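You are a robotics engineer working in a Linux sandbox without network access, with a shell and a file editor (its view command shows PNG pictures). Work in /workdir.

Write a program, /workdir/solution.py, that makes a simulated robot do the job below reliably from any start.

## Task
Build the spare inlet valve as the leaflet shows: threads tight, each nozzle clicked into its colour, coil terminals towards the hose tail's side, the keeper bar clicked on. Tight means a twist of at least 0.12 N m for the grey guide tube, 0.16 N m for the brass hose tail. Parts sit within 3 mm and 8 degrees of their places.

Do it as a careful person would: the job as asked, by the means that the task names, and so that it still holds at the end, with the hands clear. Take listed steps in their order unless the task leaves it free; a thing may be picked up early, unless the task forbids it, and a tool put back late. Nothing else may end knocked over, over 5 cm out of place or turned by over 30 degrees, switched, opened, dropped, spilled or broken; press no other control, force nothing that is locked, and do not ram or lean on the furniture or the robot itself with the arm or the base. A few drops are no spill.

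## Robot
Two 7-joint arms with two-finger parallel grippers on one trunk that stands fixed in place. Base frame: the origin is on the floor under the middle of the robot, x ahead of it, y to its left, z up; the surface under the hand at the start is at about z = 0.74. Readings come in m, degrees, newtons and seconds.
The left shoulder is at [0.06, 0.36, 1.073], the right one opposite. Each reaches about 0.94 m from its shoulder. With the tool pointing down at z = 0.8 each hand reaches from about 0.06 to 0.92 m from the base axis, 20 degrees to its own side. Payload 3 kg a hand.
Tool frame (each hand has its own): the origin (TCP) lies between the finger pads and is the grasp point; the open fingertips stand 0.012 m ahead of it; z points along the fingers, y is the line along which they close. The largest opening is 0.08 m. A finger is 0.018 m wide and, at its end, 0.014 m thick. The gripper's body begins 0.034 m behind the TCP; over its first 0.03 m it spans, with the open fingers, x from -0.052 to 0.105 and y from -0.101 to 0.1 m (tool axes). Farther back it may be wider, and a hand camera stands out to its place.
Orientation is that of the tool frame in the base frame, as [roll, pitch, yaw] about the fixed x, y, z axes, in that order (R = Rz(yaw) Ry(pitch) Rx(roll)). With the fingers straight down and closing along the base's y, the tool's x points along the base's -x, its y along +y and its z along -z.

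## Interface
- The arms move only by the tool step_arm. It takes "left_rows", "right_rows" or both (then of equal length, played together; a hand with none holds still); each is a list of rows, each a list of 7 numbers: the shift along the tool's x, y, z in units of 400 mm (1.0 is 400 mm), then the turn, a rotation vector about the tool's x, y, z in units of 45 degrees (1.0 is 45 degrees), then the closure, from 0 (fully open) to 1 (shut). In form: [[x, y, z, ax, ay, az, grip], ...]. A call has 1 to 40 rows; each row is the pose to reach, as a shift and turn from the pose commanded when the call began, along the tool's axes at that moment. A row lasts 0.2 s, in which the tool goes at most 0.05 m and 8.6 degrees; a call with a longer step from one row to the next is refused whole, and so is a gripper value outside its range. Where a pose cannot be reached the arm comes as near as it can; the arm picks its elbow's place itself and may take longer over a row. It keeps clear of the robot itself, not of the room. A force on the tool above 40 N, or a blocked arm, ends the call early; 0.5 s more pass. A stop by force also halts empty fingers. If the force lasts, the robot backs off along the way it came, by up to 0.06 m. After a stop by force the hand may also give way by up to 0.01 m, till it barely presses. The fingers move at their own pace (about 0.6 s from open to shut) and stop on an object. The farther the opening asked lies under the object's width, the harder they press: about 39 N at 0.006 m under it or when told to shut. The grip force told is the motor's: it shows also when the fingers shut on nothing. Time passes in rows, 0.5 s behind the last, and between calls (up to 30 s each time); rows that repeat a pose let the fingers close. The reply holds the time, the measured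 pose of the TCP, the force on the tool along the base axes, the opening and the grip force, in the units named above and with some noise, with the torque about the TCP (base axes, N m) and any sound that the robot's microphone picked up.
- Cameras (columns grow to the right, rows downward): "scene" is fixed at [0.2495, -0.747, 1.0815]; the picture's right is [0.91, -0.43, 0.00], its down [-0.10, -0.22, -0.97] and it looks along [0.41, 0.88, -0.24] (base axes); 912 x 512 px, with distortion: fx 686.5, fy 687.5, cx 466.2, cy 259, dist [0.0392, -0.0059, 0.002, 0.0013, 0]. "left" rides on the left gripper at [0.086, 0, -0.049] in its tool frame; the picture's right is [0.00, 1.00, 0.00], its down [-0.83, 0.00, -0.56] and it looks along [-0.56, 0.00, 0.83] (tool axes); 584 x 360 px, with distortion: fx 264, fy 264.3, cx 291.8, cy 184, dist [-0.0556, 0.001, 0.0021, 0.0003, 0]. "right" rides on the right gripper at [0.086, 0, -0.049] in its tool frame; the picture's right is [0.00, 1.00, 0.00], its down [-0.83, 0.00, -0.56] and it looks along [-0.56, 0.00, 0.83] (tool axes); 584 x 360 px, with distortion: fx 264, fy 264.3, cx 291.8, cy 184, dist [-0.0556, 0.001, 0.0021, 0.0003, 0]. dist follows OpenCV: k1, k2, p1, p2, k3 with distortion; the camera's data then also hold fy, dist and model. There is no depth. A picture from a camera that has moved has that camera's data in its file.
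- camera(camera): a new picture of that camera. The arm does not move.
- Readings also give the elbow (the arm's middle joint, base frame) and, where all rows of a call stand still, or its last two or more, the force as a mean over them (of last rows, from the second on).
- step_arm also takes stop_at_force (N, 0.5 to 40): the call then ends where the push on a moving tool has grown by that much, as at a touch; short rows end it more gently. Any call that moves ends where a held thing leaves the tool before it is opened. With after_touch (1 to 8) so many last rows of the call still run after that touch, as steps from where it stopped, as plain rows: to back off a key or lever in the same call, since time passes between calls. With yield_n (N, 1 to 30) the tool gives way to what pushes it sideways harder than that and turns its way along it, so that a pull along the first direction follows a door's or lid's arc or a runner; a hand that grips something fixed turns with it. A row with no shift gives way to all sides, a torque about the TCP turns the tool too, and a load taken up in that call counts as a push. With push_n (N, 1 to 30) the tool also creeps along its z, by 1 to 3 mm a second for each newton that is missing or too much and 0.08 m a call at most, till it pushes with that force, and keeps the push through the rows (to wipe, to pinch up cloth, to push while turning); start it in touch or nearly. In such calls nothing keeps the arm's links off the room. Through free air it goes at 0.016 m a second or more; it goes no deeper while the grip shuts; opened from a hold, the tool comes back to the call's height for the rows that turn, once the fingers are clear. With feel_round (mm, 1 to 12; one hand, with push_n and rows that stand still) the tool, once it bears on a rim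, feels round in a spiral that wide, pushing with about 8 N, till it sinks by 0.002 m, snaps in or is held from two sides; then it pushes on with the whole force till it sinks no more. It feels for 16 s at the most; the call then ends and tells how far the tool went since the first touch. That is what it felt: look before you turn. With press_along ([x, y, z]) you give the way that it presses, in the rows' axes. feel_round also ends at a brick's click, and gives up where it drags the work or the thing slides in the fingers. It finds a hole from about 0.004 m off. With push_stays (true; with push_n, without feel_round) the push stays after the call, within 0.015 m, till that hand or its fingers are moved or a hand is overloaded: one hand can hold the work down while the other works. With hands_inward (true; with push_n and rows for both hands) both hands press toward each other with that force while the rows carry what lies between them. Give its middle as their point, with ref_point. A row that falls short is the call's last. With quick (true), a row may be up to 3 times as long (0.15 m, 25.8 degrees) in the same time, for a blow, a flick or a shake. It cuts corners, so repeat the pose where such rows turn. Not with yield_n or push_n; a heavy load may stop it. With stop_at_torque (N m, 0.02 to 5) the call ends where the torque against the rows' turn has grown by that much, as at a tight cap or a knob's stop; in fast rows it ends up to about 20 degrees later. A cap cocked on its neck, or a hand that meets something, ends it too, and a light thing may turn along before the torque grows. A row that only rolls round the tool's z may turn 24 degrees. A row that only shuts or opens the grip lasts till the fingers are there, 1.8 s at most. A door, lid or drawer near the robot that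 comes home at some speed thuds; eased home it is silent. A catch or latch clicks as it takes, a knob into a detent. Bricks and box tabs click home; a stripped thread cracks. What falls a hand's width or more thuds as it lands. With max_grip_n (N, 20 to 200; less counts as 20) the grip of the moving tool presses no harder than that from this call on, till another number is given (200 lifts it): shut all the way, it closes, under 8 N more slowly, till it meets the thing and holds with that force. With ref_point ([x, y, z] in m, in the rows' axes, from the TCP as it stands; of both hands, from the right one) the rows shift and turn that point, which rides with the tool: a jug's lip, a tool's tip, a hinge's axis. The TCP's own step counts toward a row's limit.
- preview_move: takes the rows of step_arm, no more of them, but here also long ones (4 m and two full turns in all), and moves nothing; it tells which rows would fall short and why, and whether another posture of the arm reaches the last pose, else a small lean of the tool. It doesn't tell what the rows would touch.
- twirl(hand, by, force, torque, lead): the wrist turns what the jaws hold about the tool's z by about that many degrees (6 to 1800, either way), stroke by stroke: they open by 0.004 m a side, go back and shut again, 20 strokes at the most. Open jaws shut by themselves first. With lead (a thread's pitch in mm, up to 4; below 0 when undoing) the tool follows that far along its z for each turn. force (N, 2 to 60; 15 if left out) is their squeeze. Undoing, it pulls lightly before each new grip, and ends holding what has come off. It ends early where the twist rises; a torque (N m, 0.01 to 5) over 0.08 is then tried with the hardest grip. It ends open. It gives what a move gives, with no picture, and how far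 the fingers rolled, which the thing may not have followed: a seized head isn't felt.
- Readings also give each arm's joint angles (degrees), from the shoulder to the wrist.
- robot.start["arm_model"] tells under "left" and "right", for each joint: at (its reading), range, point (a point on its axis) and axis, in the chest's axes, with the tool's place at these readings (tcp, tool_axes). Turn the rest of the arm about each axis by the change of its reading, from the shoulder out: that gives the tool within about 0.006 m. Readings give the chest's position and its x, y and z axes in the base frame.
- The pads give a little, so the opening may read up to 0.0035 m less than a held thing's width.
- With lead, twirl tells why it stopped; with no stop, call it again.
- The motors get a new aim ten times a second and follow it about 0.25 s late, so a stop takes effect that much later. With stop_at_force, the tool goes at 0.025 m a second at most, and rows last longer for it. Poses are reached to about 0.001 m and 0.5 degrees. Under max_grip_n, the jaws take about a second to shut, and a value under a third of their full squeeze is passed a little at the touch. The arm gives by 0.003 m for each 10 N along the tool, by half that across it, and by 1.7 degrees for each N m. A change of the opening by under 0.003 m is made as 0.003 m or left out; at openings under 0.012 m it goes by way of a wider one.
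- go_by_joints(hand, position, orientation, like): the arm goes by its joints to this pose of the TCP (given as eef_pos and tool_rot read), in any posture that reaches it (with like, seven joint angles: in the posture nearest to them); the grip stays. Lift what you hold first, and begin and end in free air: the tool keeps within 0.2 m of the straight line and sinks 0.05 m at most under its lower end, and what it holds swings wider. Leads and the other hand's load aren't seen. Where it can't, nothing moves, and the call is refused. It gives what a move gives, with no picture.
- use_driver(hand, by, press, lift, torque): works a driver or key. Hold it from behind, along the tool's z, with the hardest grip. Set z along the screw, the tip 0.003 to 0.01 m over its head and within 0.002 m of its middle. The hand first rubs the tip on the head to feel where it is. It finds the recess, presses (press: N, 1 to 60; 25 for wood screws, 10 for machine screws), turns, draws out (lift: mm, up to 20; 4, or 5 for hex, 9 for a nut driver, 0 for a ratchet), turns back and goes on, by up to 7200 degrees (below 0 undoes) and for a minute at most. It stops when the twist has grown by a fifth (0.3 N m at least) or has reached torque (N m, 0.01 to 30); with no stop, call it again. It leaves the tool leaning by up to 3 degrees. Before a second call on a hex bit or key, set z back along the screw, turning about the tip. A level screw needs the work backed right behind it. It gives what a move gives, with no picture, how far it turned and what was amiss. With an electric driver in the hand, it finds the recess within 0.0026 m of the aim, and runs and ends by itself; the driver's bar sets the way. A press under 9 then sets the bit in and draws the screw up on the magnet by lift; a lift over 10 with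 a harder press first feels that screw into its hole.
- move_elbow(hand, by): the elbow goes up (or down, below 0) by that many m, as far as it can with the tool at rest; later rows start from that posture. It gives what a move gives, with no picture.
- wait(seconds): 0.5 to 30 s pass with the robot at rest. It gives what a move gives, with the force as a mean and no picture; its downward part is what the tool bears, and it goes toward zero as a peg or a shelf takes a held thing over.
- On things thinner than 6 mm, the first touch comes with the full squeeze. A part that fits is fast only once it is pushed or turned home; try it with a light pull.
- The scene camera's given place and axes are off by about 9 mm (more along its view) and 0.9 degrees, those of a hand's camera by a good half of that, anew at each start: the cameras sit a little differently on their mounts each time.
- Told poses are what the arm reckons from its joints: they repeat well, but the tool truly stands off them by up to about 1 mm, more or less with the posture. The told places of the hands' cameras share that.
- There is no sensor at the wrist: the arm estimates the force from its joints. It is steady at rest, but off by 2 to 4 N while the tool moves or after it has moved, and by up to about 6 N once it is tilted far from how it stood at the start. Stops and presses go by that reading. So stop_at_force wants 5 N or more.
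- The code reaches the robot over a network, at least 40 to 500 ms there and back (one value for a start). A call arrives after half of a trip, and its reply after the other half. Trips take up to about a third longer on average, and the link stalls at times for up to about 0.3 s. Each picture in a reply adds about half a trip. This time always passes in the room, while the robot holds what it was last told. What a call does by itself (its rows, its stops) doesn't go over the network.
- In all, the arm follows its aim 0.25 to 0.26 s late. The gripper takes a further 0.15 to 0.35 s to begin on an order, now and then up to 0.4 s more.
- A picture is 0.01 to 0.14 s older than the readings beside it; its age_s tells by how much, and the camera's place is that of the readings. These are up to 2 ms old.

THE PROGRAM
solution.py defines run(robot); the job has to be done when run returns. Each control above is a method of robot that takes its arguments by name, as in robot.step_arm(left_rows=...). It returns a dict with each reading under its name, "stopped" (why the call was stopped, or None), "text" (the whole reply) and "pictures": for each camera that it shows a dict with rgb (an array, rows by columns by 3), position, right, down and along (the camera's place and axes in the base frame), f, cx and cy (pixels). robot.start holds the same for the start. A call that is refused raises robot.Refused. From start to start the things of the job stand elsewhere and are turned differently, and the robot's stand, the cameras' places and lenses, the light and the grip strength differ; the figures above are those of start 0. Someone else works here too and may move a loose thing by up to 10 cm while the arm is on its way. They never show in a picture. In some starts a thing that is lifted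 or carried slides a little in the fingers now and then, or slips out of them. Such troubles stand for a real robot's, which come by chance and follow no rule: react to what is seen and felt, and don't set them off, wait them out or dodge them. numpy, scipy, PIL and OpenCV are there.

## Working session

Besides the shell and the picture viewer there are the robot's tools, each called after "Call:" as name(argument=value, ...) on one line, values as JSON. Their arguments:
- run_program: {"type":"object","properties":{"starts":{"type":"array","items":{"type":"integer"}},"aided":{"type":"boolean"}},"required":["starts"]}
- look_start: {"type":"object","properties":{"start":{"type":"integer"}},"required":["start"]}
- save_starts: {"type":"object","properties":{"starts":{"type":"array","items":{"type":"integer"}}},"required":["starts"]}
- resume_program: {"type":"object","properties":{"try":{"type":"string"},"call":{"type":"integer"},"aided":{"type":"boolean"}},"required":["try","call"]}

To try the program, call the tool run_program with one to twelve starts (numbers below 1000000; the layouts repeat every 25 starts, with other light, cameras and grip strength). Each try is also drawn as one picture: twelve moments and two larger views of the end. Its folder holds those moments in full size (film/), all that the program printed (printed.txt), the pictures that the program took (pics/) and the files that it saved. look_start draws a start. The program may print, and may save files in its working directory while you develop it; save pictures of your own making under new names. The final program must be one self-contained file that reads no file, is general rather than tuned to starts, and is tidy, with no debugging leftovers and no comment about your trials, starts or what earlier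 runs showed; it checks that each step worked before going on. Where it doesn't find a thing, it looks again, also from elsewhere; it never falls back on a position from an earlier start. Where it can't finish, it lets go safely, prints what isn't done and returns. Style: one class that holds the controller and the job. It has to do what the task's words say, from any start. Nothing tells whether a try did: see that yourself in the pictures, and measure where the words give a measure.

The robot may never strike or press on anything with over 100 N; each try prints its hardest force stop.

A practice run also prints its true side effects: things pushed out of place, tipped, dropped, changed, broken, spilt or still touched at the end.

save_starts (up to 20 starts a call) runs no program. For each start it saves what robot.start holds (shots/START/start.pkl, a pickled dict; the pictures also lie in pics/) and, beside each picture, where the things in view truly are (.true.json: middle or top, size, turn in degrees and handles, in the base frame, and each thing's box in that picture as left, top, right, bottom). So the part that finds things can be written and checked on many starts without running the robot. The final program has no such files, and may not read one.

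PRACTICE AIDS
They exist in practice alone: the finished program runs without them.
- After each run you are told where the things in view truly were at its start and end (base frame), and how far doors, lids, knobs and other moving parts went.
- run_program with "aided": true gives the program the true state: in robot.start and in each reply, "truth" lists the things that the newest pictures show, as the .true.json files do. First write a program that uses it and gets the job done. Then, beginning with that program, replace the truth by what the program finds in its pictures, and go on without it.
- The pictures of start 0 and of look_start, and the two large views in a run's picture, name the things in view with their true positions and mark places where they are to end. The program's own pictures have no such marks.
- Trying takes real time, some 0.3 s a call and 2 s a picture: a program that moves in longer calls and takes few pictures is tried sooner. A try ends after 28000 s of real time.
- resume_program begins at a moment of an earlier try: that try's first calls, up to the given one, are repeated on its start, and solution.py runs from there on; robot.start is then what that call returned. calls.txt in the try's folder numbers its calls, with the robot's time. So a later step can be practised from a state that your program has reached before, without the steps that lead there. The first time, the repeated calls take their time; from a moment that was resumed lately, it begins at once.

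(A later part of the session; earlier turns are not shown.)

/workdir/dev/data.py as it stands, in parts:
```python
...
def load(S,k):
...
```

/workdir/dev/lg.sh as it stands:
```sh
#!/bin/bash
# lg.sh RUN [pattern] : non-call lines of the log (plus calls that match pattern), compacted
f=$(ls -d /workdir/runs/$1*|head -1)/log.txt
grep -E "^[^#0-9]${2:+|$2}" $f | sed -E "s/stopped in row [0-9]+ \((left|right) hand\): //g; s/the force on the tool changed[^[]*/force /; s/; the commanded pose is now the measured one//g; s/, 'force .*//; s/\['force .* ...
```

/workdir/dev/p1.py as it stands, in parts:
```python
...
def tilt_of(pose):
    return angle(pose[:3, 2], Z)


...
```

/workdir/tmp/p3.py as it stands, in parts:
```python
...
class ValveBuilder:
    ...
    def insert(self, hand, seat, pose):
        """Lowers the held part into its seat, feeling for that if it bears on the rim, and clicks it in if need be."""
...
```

```bash
cd /workdir && for s in 0 1 2 3 4 6; do echo "== $s"; grep -E "^(review body|(stra|hose|plun|guid|red |yell|gree|blue|coil|keep) ? \[)" runs/015_start$s/log.txt | python -c "
import sys,re
o=''
for l in sys.stdin:
    v=list(map(float,re.findall(r'-?\d+\.?\d*',l)))
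    if l.startswith('review'): o+='\nB%.2f'%v[-1]
    else: o+=' %s[%.1f %.1f %.1f|%.0f] %.2f/%.2f'%(l[:2],*v[:3],v[5],*v[-2:])
print(o.strip())
"; done; grep -h "Mishap" runs/015*/log.txt | sort | uniq -c
```

```text
== 0
B0.54 st[-0.2 0.1 -1.7|0] 0.70/0.55
B0.54 ho[-0.4 0.1 -0.3|0] 0.78/0.35
B0.51 pl[-0.2 -0.1 -0.7|-0] 0.88/0.38 pl[-0.3 -0.2 -0.8|-0] 0.85/0.39 pl[-0.4 0.0 -1.1|0] 0.81/0.41 pl[-0.2 -0.2 -0.8|-0] 0.89/0.41
B0.58 gu[-0.2 0.1 -0.3|-0] 0.81/0.45 gu[-0.1 -0.0 -0.1|0] 0.80/0.45 gu[-0.2 -0.0 -0.3|0] 0.82/0.44 gu[-0.3 0.1 -0.0|0] 0.82/0.38
B0.46 bl[0.4 -0.3 -0.1|0] 0.82/0.55 ye[0.1 -0.0 0.1|-0] 0.93/0.66 re[0.6 0.0 -0.1|-0] 0.86/0.55 gr[0.4 -0.3 -0.2|-0] 0.89/0.61
B0.43 co[-0.1 0.1 0.5|-0] 0.75/0.53 co[0.6 -0.1 0.5|0] 0.75/0.53 co[0.3 -0.1 0.4|-1] 0.80/0.54 co[0.3 -0.2 0.4|-1] 0.75/0.54
B0.44 ke[-0.1 0.1 0.1|-0] 0.72/0.42
== 1
B0.53 st[-0.1 0.1 -0.8|0] 0.76/0.58
B0.55 ho[-0.3 -0.1 0.1|-0] 0.79/0.36
B0.46 pl[-0.8 0.5 -0.3|0] 0.88/0.42 pl[-0.2 -0.3 0.1|-0] 0.86/0.40 pl[-0.5 -0.3 -0.2|-0] 0.94/0.44 pl[-0.6 -0.0 -0.1|-0] 0.83/0.43
B0.52 gu[0.0 0.2 0.0|-0] 0.63/0.46 gu[-0.1 0.1 -0.1|0] 0.60/0.40 gu[-0.3 -0.2 0.1|0] 0.64/0.44 gu[-0.5 0.3 0.5|0] 0.53/0.40
B0.51 gu[-0.1 0.1 -0.0|-0] 0.68/0.44 gu[-0.1 -0.1 -0.1|0] 0.56/0.42 gu[-0.3 -0.2 0.2|0] 0.63/0.41 gu[-0.6 0.0 0.7|-0] 0.53/0.39
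B0.54 gu[-0.2 0.2 0.0|-0] 0.66/0.46 gu[-0.1 0.0 -0.1|0] 0.60/0.43 gu[-0.2 -0.1 0.0|0] 0.65/0.42 gu[-0.5 0.1 0.5|0] 0.53/0.41
B0.51 gu[-0.1 0.2 0.0|-0] 0.67/0.44 gu[0.1 -0.0 -0.2|0] 0.62/0.41 gu[-0.2 -0.3 0.0|0] 0.65/0.42 gu[-0.6 0.1 0.8|0] 0.53/0.38
B0.54 gu[-0.1 0.3 -0.3|-0] 0.70/0.43 gu[0.1 0.1 -0.3|0] 0.58/0.42 gu[-0.1 -0.1 -0.0|0] 0.63/0.43 gu[-0.5 0.2 0.7|-0] 0.52/0.38
== 2
B0.55 st[-0.5 0.2 -1.2|0] 0.74/0.57
B0.60 ho[-0.3 0.1 -0.2|-0] 0.78/0.40
B0.54 pl[-0.2 0.1 -0.9|-0] 0.92/0.47 pl[-0.7 -0.2 -0.4|0] 0.90/0.42 pl[-0.0 -0.6 -0.3|-0] 0.91/0.47 pl[-0.2 0.5 -0.7|-0] 0.87/0.51
B0.49 gu[-0.3 -0.0 -0.6|-0] 0.78/0.46 gu[-0.4 0.1 -0.5|0] 0.77/0.42 gu[-0.2 0.2 -0.6|0] 0.80/0.38 gu[-0.2 0.0 -0.6|-0] 0.77/0.41
B0.46 re[0.3 0.5 -0.1|-0] 0.91/0.54 bl[0.2 -0.4 -0.3|-0] 0.82/0.44 gr[0.4 0.1 -0.2|-0] 0.88/0.61 ye[0.3 0.2 0.3|-0] 0.88/0.60
B0.44 co[-0.1 0.3 0.8|-0] 0.71/0.53 co[0.6 0.3 0.6|0] 0.73/0.52 co[-0.2 0.0 0.5|0] 0.76/0.54 co[0.2 -0.1 0.5|2] 0.73/0.56
B0.44 ke[-0.1 -0.2 0.3|0] 0.75/0.50
== 3
B0.57 st[-0.5 0.6 -1.6|0] 0.74/0.63
B0.57 ho[-0.1 0.1 -0.5|-0] 0.80/0.38
B0.48 pl[-0.7 0.3 -0.8|-0] 0.93/0.41 pl[0.1 -0.0 -0.6|0] 0.96/0.44 pl[-0.2 0.3 -0.5|-0] 0.94/0.44 pl[-0.6 0.0 -0.7|0] 0.95/0.47
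B0.54 gu[-0.3 -0.1 -0.2|-0] 0.84/0.44 gu[-0.4 -0.0 -0.1|0] 0.84/0.47 gu[-0.3 0.1 -0.2|0] 0.86/0.41 gu[-0.4 0.0 -0.1|0] 0.84/0.43
== 4
B0.53 st[-0.2 0.2 -1.2|-0] 0.71/0.54
B0.55 ho[-0.5 -0.1 -0.1|0] 0.79/0.38
B0.20 pl[-0.5 0.9 -0.7|0] 0.73/0.39 pl[0.1 -0.5 0.5|-0] 0.05/0.21
== 6
B0.56 st[-0.2 -0.1 -1.5|0] 0.71/0.53
B0.58 ho[-0.2 0.0 -0.5|0] 0.78/0.37
B0.48 pl[0.8 0.1 -1.2|-0] 0.80/0.46 pl[0.1 -0.7 -1.3|-0] 0.81/0.46 pl[-0.0 -0.1 -1.0|-0] 0.93/0.42 pl[0.7 -0.1 -1.1|-0] 0.86/0.47
B0.46 gu[-0.2 0.1 -0.2|-0] 0.81/0.43 gu[-0.1 0.0 -0.1|0] 0.80/0.41 gu[-0.2 -0.0 0.1|0] 0.84/0.44 gu[-0.1 0.3 0.2|0] 0.83/0.41
      1 Mishap: the green nozzle did not go into its seat.
      5 Mishap: the guide tube does not sit right.
      1 Mishap: the left hand did not get where it was sent (None).
      3 Mishap: the left hand missed the plunger.
      1 Mishap: the plunger does not sit right.
      3 Mishap: the red nozzle did not go into its seat.
      1 Mishap: the right hand did not get where it was sent (stopped in row 18 (right hand): the force on the tool passed its limit at 118 N (the readings are from after the stop); the commanded pose is now the measured one).
      1 Mishap: the right hand met something on its way to the plunger.
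      3 Mishap: the right hand met something on its way to the yellow nozzle.
      4 Mishap: the yellow nozzle did not go into its seat.
```

```bash
cd /workdir && cat dev/lm.sh; for s in 0 2 3 6; do echo "== $s"; grep -nE -B2 "^Mishap" runs/015_start$s/log.txt | cut -c1-190 | head -14; done; grep -h "^route" runs/015_start{0,2,3,6}/log.txt | grep -E "rough|nozzle" | cut -c1-120
```

```text
#!/bin/bash
# lm.sh RUN : only the steps that ended in a mishap or needed a second try
W=400 /workdir/dev/lg.sh $1 | sed -E 's/ \| (loose|twist|strokes) [^|]*//g; s/np.float32//g' | awk '{l[NR]=$0} END{for(i=1;i<=NR;i++) if(l[i]~/^Mis|^end|^The|^Not|Traceback/||l[i+1]~/^Mis/||gsub(/in hand/,"in hand",l[i])>1) print l[i]}' | cut -c1-${C:-520}
== 0
== 2
634-#485 t978 reach_for>move>follow R[2] 621.8,-371.3,780.2 F0,1,0 Tz0.10 w12.0/0
635-#486 t980 transfer>reach_for>feel R[7] 622.7,-371.7,762.6 F-0,3,0 Tz0.07 w12.0/0 {'stop_at_force': 8} STOP stopped in row 6 (right hand): the force on the tool changed by as much as was 
636:Mishap: the right hand met something on its way to the yellow nozzle.
--
765-#584 t1158 reach_for>move>follow R[2] 626.5,-369.1,781.9 F0,1,0 Tz0.03 w11.8/0
766-#585 t1160 transfer>reach_for>feel R[8] 623.1,-370.6,764.3 F1,3,-0 Tz0.22 w11.8/0 {'stop_at_force': 8} STOP stopped in row 7 (right hand): the force on the tool changed by as much as was
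767:Mishap: the right hand met something on its way to the yellow nozzle.
--
799-#605 t1203 reach_for>move>follow R[2] 637.6,-371.8,780.5 F0,1,0 Tz-0.04 w30.0/0
800-#606 t1205 transfer>reach_for>feel R[7] 638.5,-371.4,763.2 F-0,1,-0 Tz-0.08 w30.0/0 {'stop_at_force': 8} STOP stopped in row 7 (right hand): the force on the tool changed by as much as w
801:Mishap: the right hand met something on its way to the yellow nozzle.
== 3
797-#622 t1294 transfer>insert>click R[4] 609.7,80.5,800.2 F-0,-1,3 Tz0.07 w12.6/35
798-#623 t1296 insert>move>follow R[5] 610.4,80.2,814.8 F1,-4,-3 Tz0.02 w12.6/35
799:Mishap: the green nozzle did not go into its seat.
--
953-#738 t1505 transfer>insert>click R[1] 617.5,187.8,771.6 F0,-1,4 Tz0.27 w12.6/35
954-#739 t1508 insert>move>follow R[11] 617.4,188.1,817.3 F-0,-0,-1 Tz0.09 w12.6/35
955:Mishap: the red nozzle did not go into its seat.
--
1079-#828 t1648 transfer>insert>click L[1] 618.4,187.4,775.7 F-1,4,4 Tz0.02 w12.6/35
1080-#829 t1651 insert>move>follow L[10] 617.8,187.6,818.3 F-1,3,2 Tz-0.28 w12.6/35
1081:Mishap: the red nozzle did not go into its seat.
--
1205-#917 t1783 transfer>insert>click L[1] 618.1,187.2,773.4 F0,2,6 Tz0.07 w12.6/35
1206-#918 t1786 insert>move>follow L[11] 618.0,187.1,817.9 F1,3,2 Tz-0.21 w12.6/35
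== 6
637-#486 t1102 hand_over>move>follow L[4] 767.0,-50.6,879.0 F5,-14,6 Tz-0.35 w13.5/0
638-#487 t1103 hand_over>move>follow L[1] 766.8,-50.1,879.2 F6,-13,6 Tz-0.48 w13.5/0
639:Mishap: the left hand did not get where it was sent (None).
--
759-#578 t1261 transfer>insert>click R[1] 668.0,85.4,773.7 F-0,2,3 Tz0.06 w12.7/44
760-#579 t1264 insert>move>follow R[11] 668.1,85.3,817.9 F-1,2,2 Tz0.09 w12.7/44
761:Mishap: the yellow nozzle did not go into its seat.
--
877-#667 t1415 transfer>insert>click R[1] 668.8,86.1,773.4 F2,1,5 Tz0.12 w12.5/44
878-#668 t1418 insert>move>follow R[10] 668.6,86.2,818.1 F0,2,-0 Tz0.11 w12.5/44
879:Mishap: the yellow nozzle did not go into its seat.
--
996-#757 t1572 transfer>insert>click R[1] 669.1,85.3,773.1 F-1,1,2 Tz0.12 w12.7/44
997-#758 t1574 insert>move>follow R[10] 669.3,85.3,816.8 F1,3,2 Tz0.08 w12.7/44
route yellow nozzle [ 749.26 -279.69  747.98] 92.38 1.43 right  handover seat
route green nozzle [ 835.67 -214.97  747.23] 90.15 4.21 right  handover seat
route red nozzle [ 527.63 -158.8   747.34] 90.48 14.99 left rough  
route red nozzle [561.69 195.71 758.23] 90.16 5.49 left  handover seat
route blue nozzle [ 614.85 -225.94  758.03] 89.0 20.28 right rough  
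route blue nozzle [564.84 209.02 758.85] 91.99 4.02 left  handover seat
route red nozzle [ 784.45 -303.06  746.76] 90.04 2.58 right  handover seat
route yellow nozzle [ 625.   -369.78  747.45] 92.08 5.37 right  handover seat
route green nozzle [ 668.41 -346.73  758.58] 93.17 4.13 right  handover seat
route blue nozzle [ 723.77 -375.04  759.47] 178.12 1.52 right  handover seat
route yellow nozzle [ 625.15 -369.55  747.09] 91.02 15.53 right  handover seat
route yellow nozzle [ 624.88 -369.85  747.42] 91.97 18.01 right rough  
route yellow nozzle [ 624.82 -369.47  747.37] 91.85 20.35 right  handover seat
route yellow nozzle [ 704.95 -178.87  758.72] 92.5 4.94 right  handover seat
route blue nozzle [ 552.73 -251.83  747.2 ] 90.94 1.71 right  handover seat
route green nozzle [ 667.86 -207.27  746.37] 86.66 16.0 right rough  
route green nozzle [553.72 -28.07 758.06] 90.54 4.34 left  handover seat
route red nozzle [ 628.36 -176.93  757.46] 87.29 17.3 right rough  
route red nozzle [513.12 252.39 759.01] 93.38 4.25 left  handover seat
route red nozzle [521.74 248.81 750.84] 0.0 0.85 left   seat
route red nozzle [522.25 250.99 750.85] 0.0 1.07 left   seat
route green nozzle [582.12 -73.67 784.85] 10.41 9.52 right   seat
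route red nozzle [ 730.96 -301.54  747.79] 91.6 1.25 right  handover seat
route yellow nozzle [ 563.1  -246.4   758.95] 92.07 3.91 left  handover seat
route yellow nozzle [ 601.64 -140.16  751.26] 0.0 0.98 right   seat
route yellow nozzle [ 600.77 -140.92  751.21] 0.0 0.98 right   seat
route yellow nozzle [ 602.21 -141.1   751.21] 0.0 0.98 right   seat
route yellow nozzle [ 602.59 -140.68  751.25] 0.0 0.98 right   seat
```

```bash
cd /workdir && grep -hE -A3 "^inspect.*\] \[(np|0|-)" runs/01[2345]*/log.txt | grep -E "^(inspect|route)" | sed 's/np.float32//g' | cut -c1-150; cat dev/t_det.py dev/t_plan.py; ls dev
```

```text
inspect 0.97 0.46 [ 0.23  0.33 -0.14 -0.   -0.    0.49] [0, (0.3839744)]
route coil [703.03 -74.9  751.11] 0.0 2.2 left   seat
inspect 0.97 0.52 [-0.19  0.17 -0.05 -0.   -0.   18.91] [0, 0]
route coil [609.89 -92.1  751.12] 0.0 1.8 left   seat
inspect 0.95 0.49 [-0.16  0.45 -0.01 -0.   -0.    0.43] [(0.32543087), (0.34011644)]
route coil [ 621.81 -159.88  751.19] 0.0 1.6 left   seat
inspect 0.97 0.46 [ 0.02  0.06 -0.12  0.   -0.    0.14] [(0.38687795), 0]
route coil [ 713.88 -167.6   751.08] 0.0 2.19 right   seat
inspect 0.97 0.53 [-0.19  0.02  0.05  0.   -0.   -0.16] [(0.43014723), 0]
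route coil [ 679.83 -182.27  750.75] 0.0 0.81 right   seat
inspect 0.95 0.53 [ 0.35 -0.11  0.08  0.    0.   -0.3 ] [0, (0.40111655)]
route coil [ 602.99 -238.36  750.83] 0.0 1.58 right   seat
inspect 0.93 0.55 [ 0.62 -0.05 -0.    0.   -0.    0.41] [0, (0.3974774)]
route coil [ 499.91 -226.32  750.79] 0.0 1.83 right   seat
inspect 0.93 0.49 [  29.11    1.7     0.      7.13 -172.84   48.49] [(0.44841164), 0]
route coil [476.81 -57.2  756.15] 89.22 14.65 right  handover 
inspect 0.97 0.58 [-0.35 -0.63  0.04 -0.   -0.   -0.64] [0, (0.39509854)]
route coil [521.95 110.   750.79] 0.0 1.63 left   seat
from data import *
import p1 as S
np.set_printoptions(precision=1,suppress=True,linewidth=200)
C=pickle.load(open('/workdir/dev/cals.pkl','rb')); ims=[]
ks=[int(a) for a in sys.argv[1:] if a[0]!="v"] or STARTS; S.DBG=("v" in sys.argv)+2*("vv" in sys.argv)
H={'strainer':14,'plunger':13.5,'guide tube':28,'coil':15}
for k in ks:
    V,M,told,T=load(S,k)
    for h in M: M[h][:]=C[k][h][0]
    B=C[k]['left'][2]; t0=time.time()
    L=S.find_leaflet(V,B); t1=time.time()
    things=[(S.BODY,B),(S.LEAFLET,L)]+[([s],B) for s in S.FIXTURES]
    P=S.find_parts(V,things,B)
    msg=[];used=set()
    for t in T:
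        c=np.array(t['centre'])*1e3
        cand=[(S.norm(S.carry(p.pose,[6.75*(p.kind is S.COIL),0,H.get(p.kind.name,10)])-c),i) for i,p in enumerate(P) if all(w in t['name'] for w in p.kind.name.split())]
        d,i=min(cand or [(999,0)])
        if d>10: msg.append(f"MISSING {t['name']} {c}"); continue
        p=P[i]; dt=S.tilt_of(p.pose)-t['tilt']; dy=S.wrapped(S.bearing(p.pose[:,0])-t['yaw']-90) if p.kind is S.COIL and t['tilt']==0 else 0
        if d>1.8 or abs(dt)>5 or abs(dy)>4: msg.append(f"{p.kind.name} d{d:.1f} tilt {t['tilt']}{dt:+.0f} yaw{dy:+.0f}")
    n=[sum(p.kind is q for p in P) for q in S.KINDS]
    print(k,'%.1f %.1fs'%(t1-t0,time.time()-t1),n,'OK' if n==[1,4,4,1,1,4,1,1,1,1] else 'BAD','min share %.2f sup %.2f'%(min(p.share for p in P),min(p.support for p in P)),msg)
    ims=[draw(S,V[i],things+[(p.kind.shape,p.pose) for p in P],2,[(S.fingers(80),V[i].tool)])[::-1,::-1] for i in (2,3,4,5)]
mont(ims,2,'/workdir/tmp/a.png',.8)
import build
from data import *
import sol as S
np.set_printoptions(precision=1,suppress=True,linewidth=200)
K={q.name:q for q in S.KINDS}
class R: start=pickle.load(open('/workdir/shots/3/start.pkl','rb'))
def desc(r):
    if np.isinf(r.cost): return 'NONE'
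    def g(h):
        T=h.grasp; return f"{h.hand[0]} pitch {S.slant(T):.0f} w{h.width:.0f}+{h.slack}"+(' rough %.0f'%S.angle(T[:3,1],S.Z))*h.rough
    pk=r.hold.giver or r.hold
    T=pk.part.pose@pk.grasp
    return f"{r.cost:.1f} {g(pk)} lean {S.slant(T):.0f}"+(' > '+g(r.hold) if r.hold.giver else '')+(' seat' if r.seat else ' ASIDE')
if __name__=='__main__':
  for k in [int(a) for a in sys.argv[1:]] or STARTS:
    B,L,P=pickle.load(open(f'/workdir/tmp/lay{k}.pkl','rb'))
    b=S.ValveBuilder(R); b.body,b.leaflet=B,L; b.parts=[S.Record(kind=K[n],pose=T,seat=None,moves=0) for n,T in P]
    for p in b.parts:
        if p.kind in S.NOZZLES and abs(S.tilt_of(p.pose)-90)<16: m=S.middle_of(p.kind,p.pose); p.pose=S.shift(*m)@S.turn(S.Z,S.bearing(p.pose[:3,2]))@S.turn(S.Y,90)@S.shift(z=-12)
        g=S.headroom(S.carry(p.pose,p.kind.skin),B)
        if g<2.5: p.pose=S.shift(z=-g)@p.pose
    seats_of=S.seats_of; ROW=S.ROW
    b.steps=[seats_of([S.STRAINER], 52, [0], 43, 22, 22), seats_of([S.TAIL], 52, [0], 57, 29, 24),seats_of([S.PLUNGER] * 4, 0, ROW, 43, 28.5, 28.5), seats_of([S.TUBE] * 4, 0, ROW, 63, 29, 25),seats_of(S.NOZZLES, -40, ROW, 42, 28, 25.5),seats_of([S.COIL] * 4, 0, ROW, 88, 40, 40), seats_of([S.BAR], 0, [0], 88, 74, 70)]
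    t0=time.time(); print('layout',k,B[:2,3])
    for st in b.steps:
        for seat in st:
            for _ in range(3):
                c=[(b.route(p,seat),p) for p in b.parts if not p.seat and p.kind is seat.kind]
                if not c: break
                r,p=min(c,key=lambda c:c[0].cost); d=desc(r); r=r if np.isfinite(r.cost) else None
                ex=''
                if r and r.seat:
                    old=p.pose; p.pose=r.pose
                    if p.kind in (S.TUBE,S.TAIL):
                        run=min((b.strokes(h,p) for h in S.SIDE),key=lambda r:r.cost); ex=f'stroke {run.angle} pitch {S.slant(run.grasp):.0f}'
                    p.pose=old
                if r is None or r.cost>8 or not r.seat or ex and '180 pitch 0' not in ex or len(sys.argv)==2: print('  ',p.kind.name,p.pose[:2,3].round(),'tilt %.0f'%S.tilt_of(p.pose),d,ex)
                if r is None: pickle.dump(([q is p for q in b.parts].index(True),[(q.kind.name,q.pose) for q in b.parts],seat.x,seat.y,seat.home),open(f'/workdir/tmp/none{k}_{p.kind.name[:3]}.pkl','wb')); b.parts.remove(p) if False else None; p.pose=b.seat_poses(seat)[0]; p.seat=seat; break
                p.pose=r.pose; p.seat=r.seat; p.moves+=1
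                if r.seat: break
    print('  time %.0f'%(time.time()-t0))
__pycache__
ba.py
base.py
build.py
c.sh
cal2.pkl
cal2b.pkl
cal2c.pkl
cals.pkl
cfg.json
data.py
lg.sh
lm.sh
m_body.py
m_dots.py
m_fing.py
m_parts.py
m_parts2.py
meas.py
p1.py
p2.py
p3.py
pr1.py
rec.py
replay.py
rj.py
rv.py
sol.py
t_all.py
t_cal.py
t_col.py
t_det.py
t_dim.py
t_held.py
t_lab.py
t_leaf.py
t_leaf2.py
t_loc.py
t_one.py
t_plan.py
t_post.py
t_rev.py
t_show.py
t_why.py
t_x.py
view.py
wrap.py
```

```bash
cd /workdir && grep -n "def locate" -A22 dev/p1.py | cut -c1-170 && diff -q dev/p3.py tmp/p3.py; diff -q dev/p2.py tmp/p2.py; grep -n "self.body" dev/p3.py | cut -c1-150; cat dev/t_cal.py | head -30; python - <<'E'
import pickle,sys,glob,json
import numpy as np
sys.path.insert(0,'dev')
import p1 as S
for k in range(12):
    f=f'tmp/lay{k if k!=2 else 27}.pkl'
    B,L,P=pickle.load(open(f,'rb'))
    print(k,B[:2,3].round(),' '.join(n[:2]+':%.0f'%S.tilt_of(T) for n,T in P if S.tilt_of(T)>3))
E
```

```text
567:def locate(kind, pose, views, things, slides, doubt, tool):
568-    """Finds a held part that may have swung between the pads, and slid by some amounts along the tool's x and z.
569-
570-    Returns the pose and the share of the part that its colours bear out.
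571-    """
572-    windows = [window(view, things, middle_of(kind, pose), kind.colour) for view in views]
573-    sights, best = sights_of(views, things), Record(merit=-np.inf)
574-    for x, z, swing in sorted(itertools.product(*slides, (0, -10, 10)), key=lambda start: norm(start)):
575-        start = tool @ shift(x, 0, z) @ turn(Y, swing) @ inv(tool) @ pose
576-        if best.merit < 0 or share_covered(kind, start, windows)[1] > 0.7 * best.share:
577-            fit, support = refine(kind.shape, start, sights, doubt, (3, 2.5, 2, 1.5, 1.5, 1.5), tool)
578-            share = share_covered(kind, fit, windows)[1]
579-            merit = (0.2 + support - 0.003 * norm(offset(pose, fit) * [1, 1, 1, 2, 2, 2])) * share
580-            if DBG>1: print('   ', x, z, swing, offset(inv(tool) @ pose, inv(tool) @ fit)[[0, 2, 4]], round(share, 2), round(support, 2), round(merit, 3))
581-            if merit > best.merit:
582-                best = Record(merit=merit, pose=fit, share=share, support=support)
583-    if DBG: locate.support = best.support
584-    return best.pose, best.share
585-
586-
587-LEVELS = np.array([-5, 2, 8, 15, 25, 35, 45])
588-CELLS = np.stack(np.meshgrid(LEVELS, np.arange(-480, 480, 2), np.arange(-230, 300, 2), indexing="ij")[::-1], -1,
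589-                 dtype=np.float32)
35:        self.body = self.leaflet = None
100:        return relief(np.vstack([carry(self.body, FIXED_SKIN), carry(self.body, BOARD_SKIN),
113:            heights, pace = np.maximum(self.heights(14), self.body[2, 3] + 70), 40
114:        way = thinned(course(hand, start, goal, heights, skin, self.body, hug=bool(hold)), pace)
144:        fixed = [(BODY, self.body), (LEAFLET, self.leaflet)] + [([solid], self.body) for solid in FIXTURES]
149:        points = np.vstack([carry(self.body, FIXED_SKIN), carry(self.leaflet, LEAFLET_SKIN)]
177:        return self.tour(hand, [self.body @ station(hand, x, y, 129, yaw)
189:        self.body = boards["left"]
190:        self.leaflet = find_leaflet(views, self.body)
192:            self.leaflet = self.body @ shift(125, 0, -11) @ turn(Y, LEAFLET_LEAN)
200:        self.body = nudged(boards["left"], offset(boards["left"], boards["right"]) / 2)
203:                      seats_of(port_nozzles(views, self.body), PORT_X, ROW, 45, 31, 25.5),
218:            self.parts += find_parts(views, self.things(), self.body)
235:                cost += crowding(shift(z=-15) @ tool, self.opening[hand], points, self.body)
247:                         things, self.body, [part.pose])
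257:        hand = min(SIDE, key=lambda hand: norm(self.aim[hand][:2, 3] - self.body[:2, 3]))
259:        body, support = refine(BODY, self.body, sights_of(views, self.things()[1:]), [1, 1, 0.01, 1e-3, 1e-3, 1])
260:        if DBG: print("review body", offset(self.body, body)[[0, 1, 5]], support)
262:            part.pose = body @ inv(self.body) @ part.pose
263:        self.body = body
287:            short = max(0.6 - headroom(carry(tool, corners_of(fingers(width + slack))), self.body), 0) / -tool[2, 2]
289:                cost = price + (short / 4) ** 2 + crowding(tool @ shift(z=-short), width + slack, points, self.body)
337:                cost = costs[k] + crowding(tools[k], hold.width + 7, points, self.body)
342:        return [self.body @ shift(seat.x, seat.y, seat.home) @ turn(Z, degrees) for degrees in seat.kind.turns]
346:        spots = carry(self.body, [(x, y, 0) for x in range(-135, 80, 10) for y in range(-270, 280, 10)])
347:        points = np.vstack([carry(self.body, FIXED_SKIN)]
349:        free = KDTree(points[points[:, 2] > self.body[2, 3] + 1, :2]).query(spots[:, :2])[0]
378:                meeting = shift(self.body[0, 3] - 90, 0, self.body[2, 3] + 70)
393:        poses = np.array([self.body @ shift(x, y) @ turn(X, tip) @ attitude for x in range(-120, 81, 20)
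396:        costs = risk(self.body, poses[:, :3, 3]) + norm(poses[:, :3, 3] - self.aim[pick.hand][:3, 3], axis=1) / 20
469:        return (inv(self.body) @ self.tool(hand) @ inv(self.held[hand].grasp))[2, 3]
526:            costs += [np.isfinite(cost) and crowding(part.pose @ pose, width + 9, points, self.body)
from data import *
import p1 as S
np.set_printoptions(precision=2,suppress=True,linewidth=200)
out={}; S.DBG=0
for k in STARTS:
    V,M,told,T=load(S,k); t=time.time()
    B=S.rough_board(V[:8],751); 
    if B is None: print(k,'no board'); continue
    o={}
    for h in M:
        vs=[v for v in V if v.hand==h]
        b=S.calibrate_on_mat(vs,B); m1=S.offset(told[h],M[h])
        b2,q=S.calibrate_on_body(vs[3:],b)
        print(k,h[0],'board',b[:2,3],round(S.bearing(b[:,0]),2),'body',b2[:3,3],round(S.bearing(b2[:,0]),2),'q %.2f'%q,m1,S.offset(told[h],M[h]))
        o[h]=(M[h].copy(),b,b2)
    out[k]=o
pickle.dump(out,open('/workdir/dev/cals.pkl','wb')); print(time.time()-t)
0 [708.  60.] gu:106 bl:90 ye:89 re:90 gr:75
1 [759. -40.] gu:92 gu:105 gu:90 co:90 bl:91 ye:89 pl:104 pl:106 re:92
2 [658. -40.] gu:105 gu:90 co:91 bl:172 ye:88 pl:108 re:88 gr:94
3 [658. 111.] gu:119 gu:90 gu:91 co:22 bl:90 ye:91 pl:105 re:90 gr:96
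4 [658. -40.] gu:104 gu:103 bl:89 ye:92 pl:105 re:89 gr:94
5 [758.  10.] gu:107 gu:91 gu:105 bl:89 ye:91 re:90 gr:89
6 [708.  59.] gu:105 gu:90 gu:106 co:27 bl:91 ye:94 re:84 gr:86
7 [708.  60.] gu:104 gu:90 gu:90 co:29 bl:90 ye:90 pl:107 re:89 gr:89
8 [658. 110.] gu:89 gu:105 gu:107 co:90 bl:89 ye:91 pl:105 re:89 gr:90
9 [708. -40.] gu:103 gu:89 co:24 bl:88 ho:20 ye:92 pl:105 re:88 gr:90
10 [659. 110.] gu:104 gu:104 co:89 bl:90 ho:21 ye:88 pl:103 re:90 gr:90
11 [758.  10.] gu:100 gu:120 gu:92 bl:93 ye:93 re:84 gr:92
```

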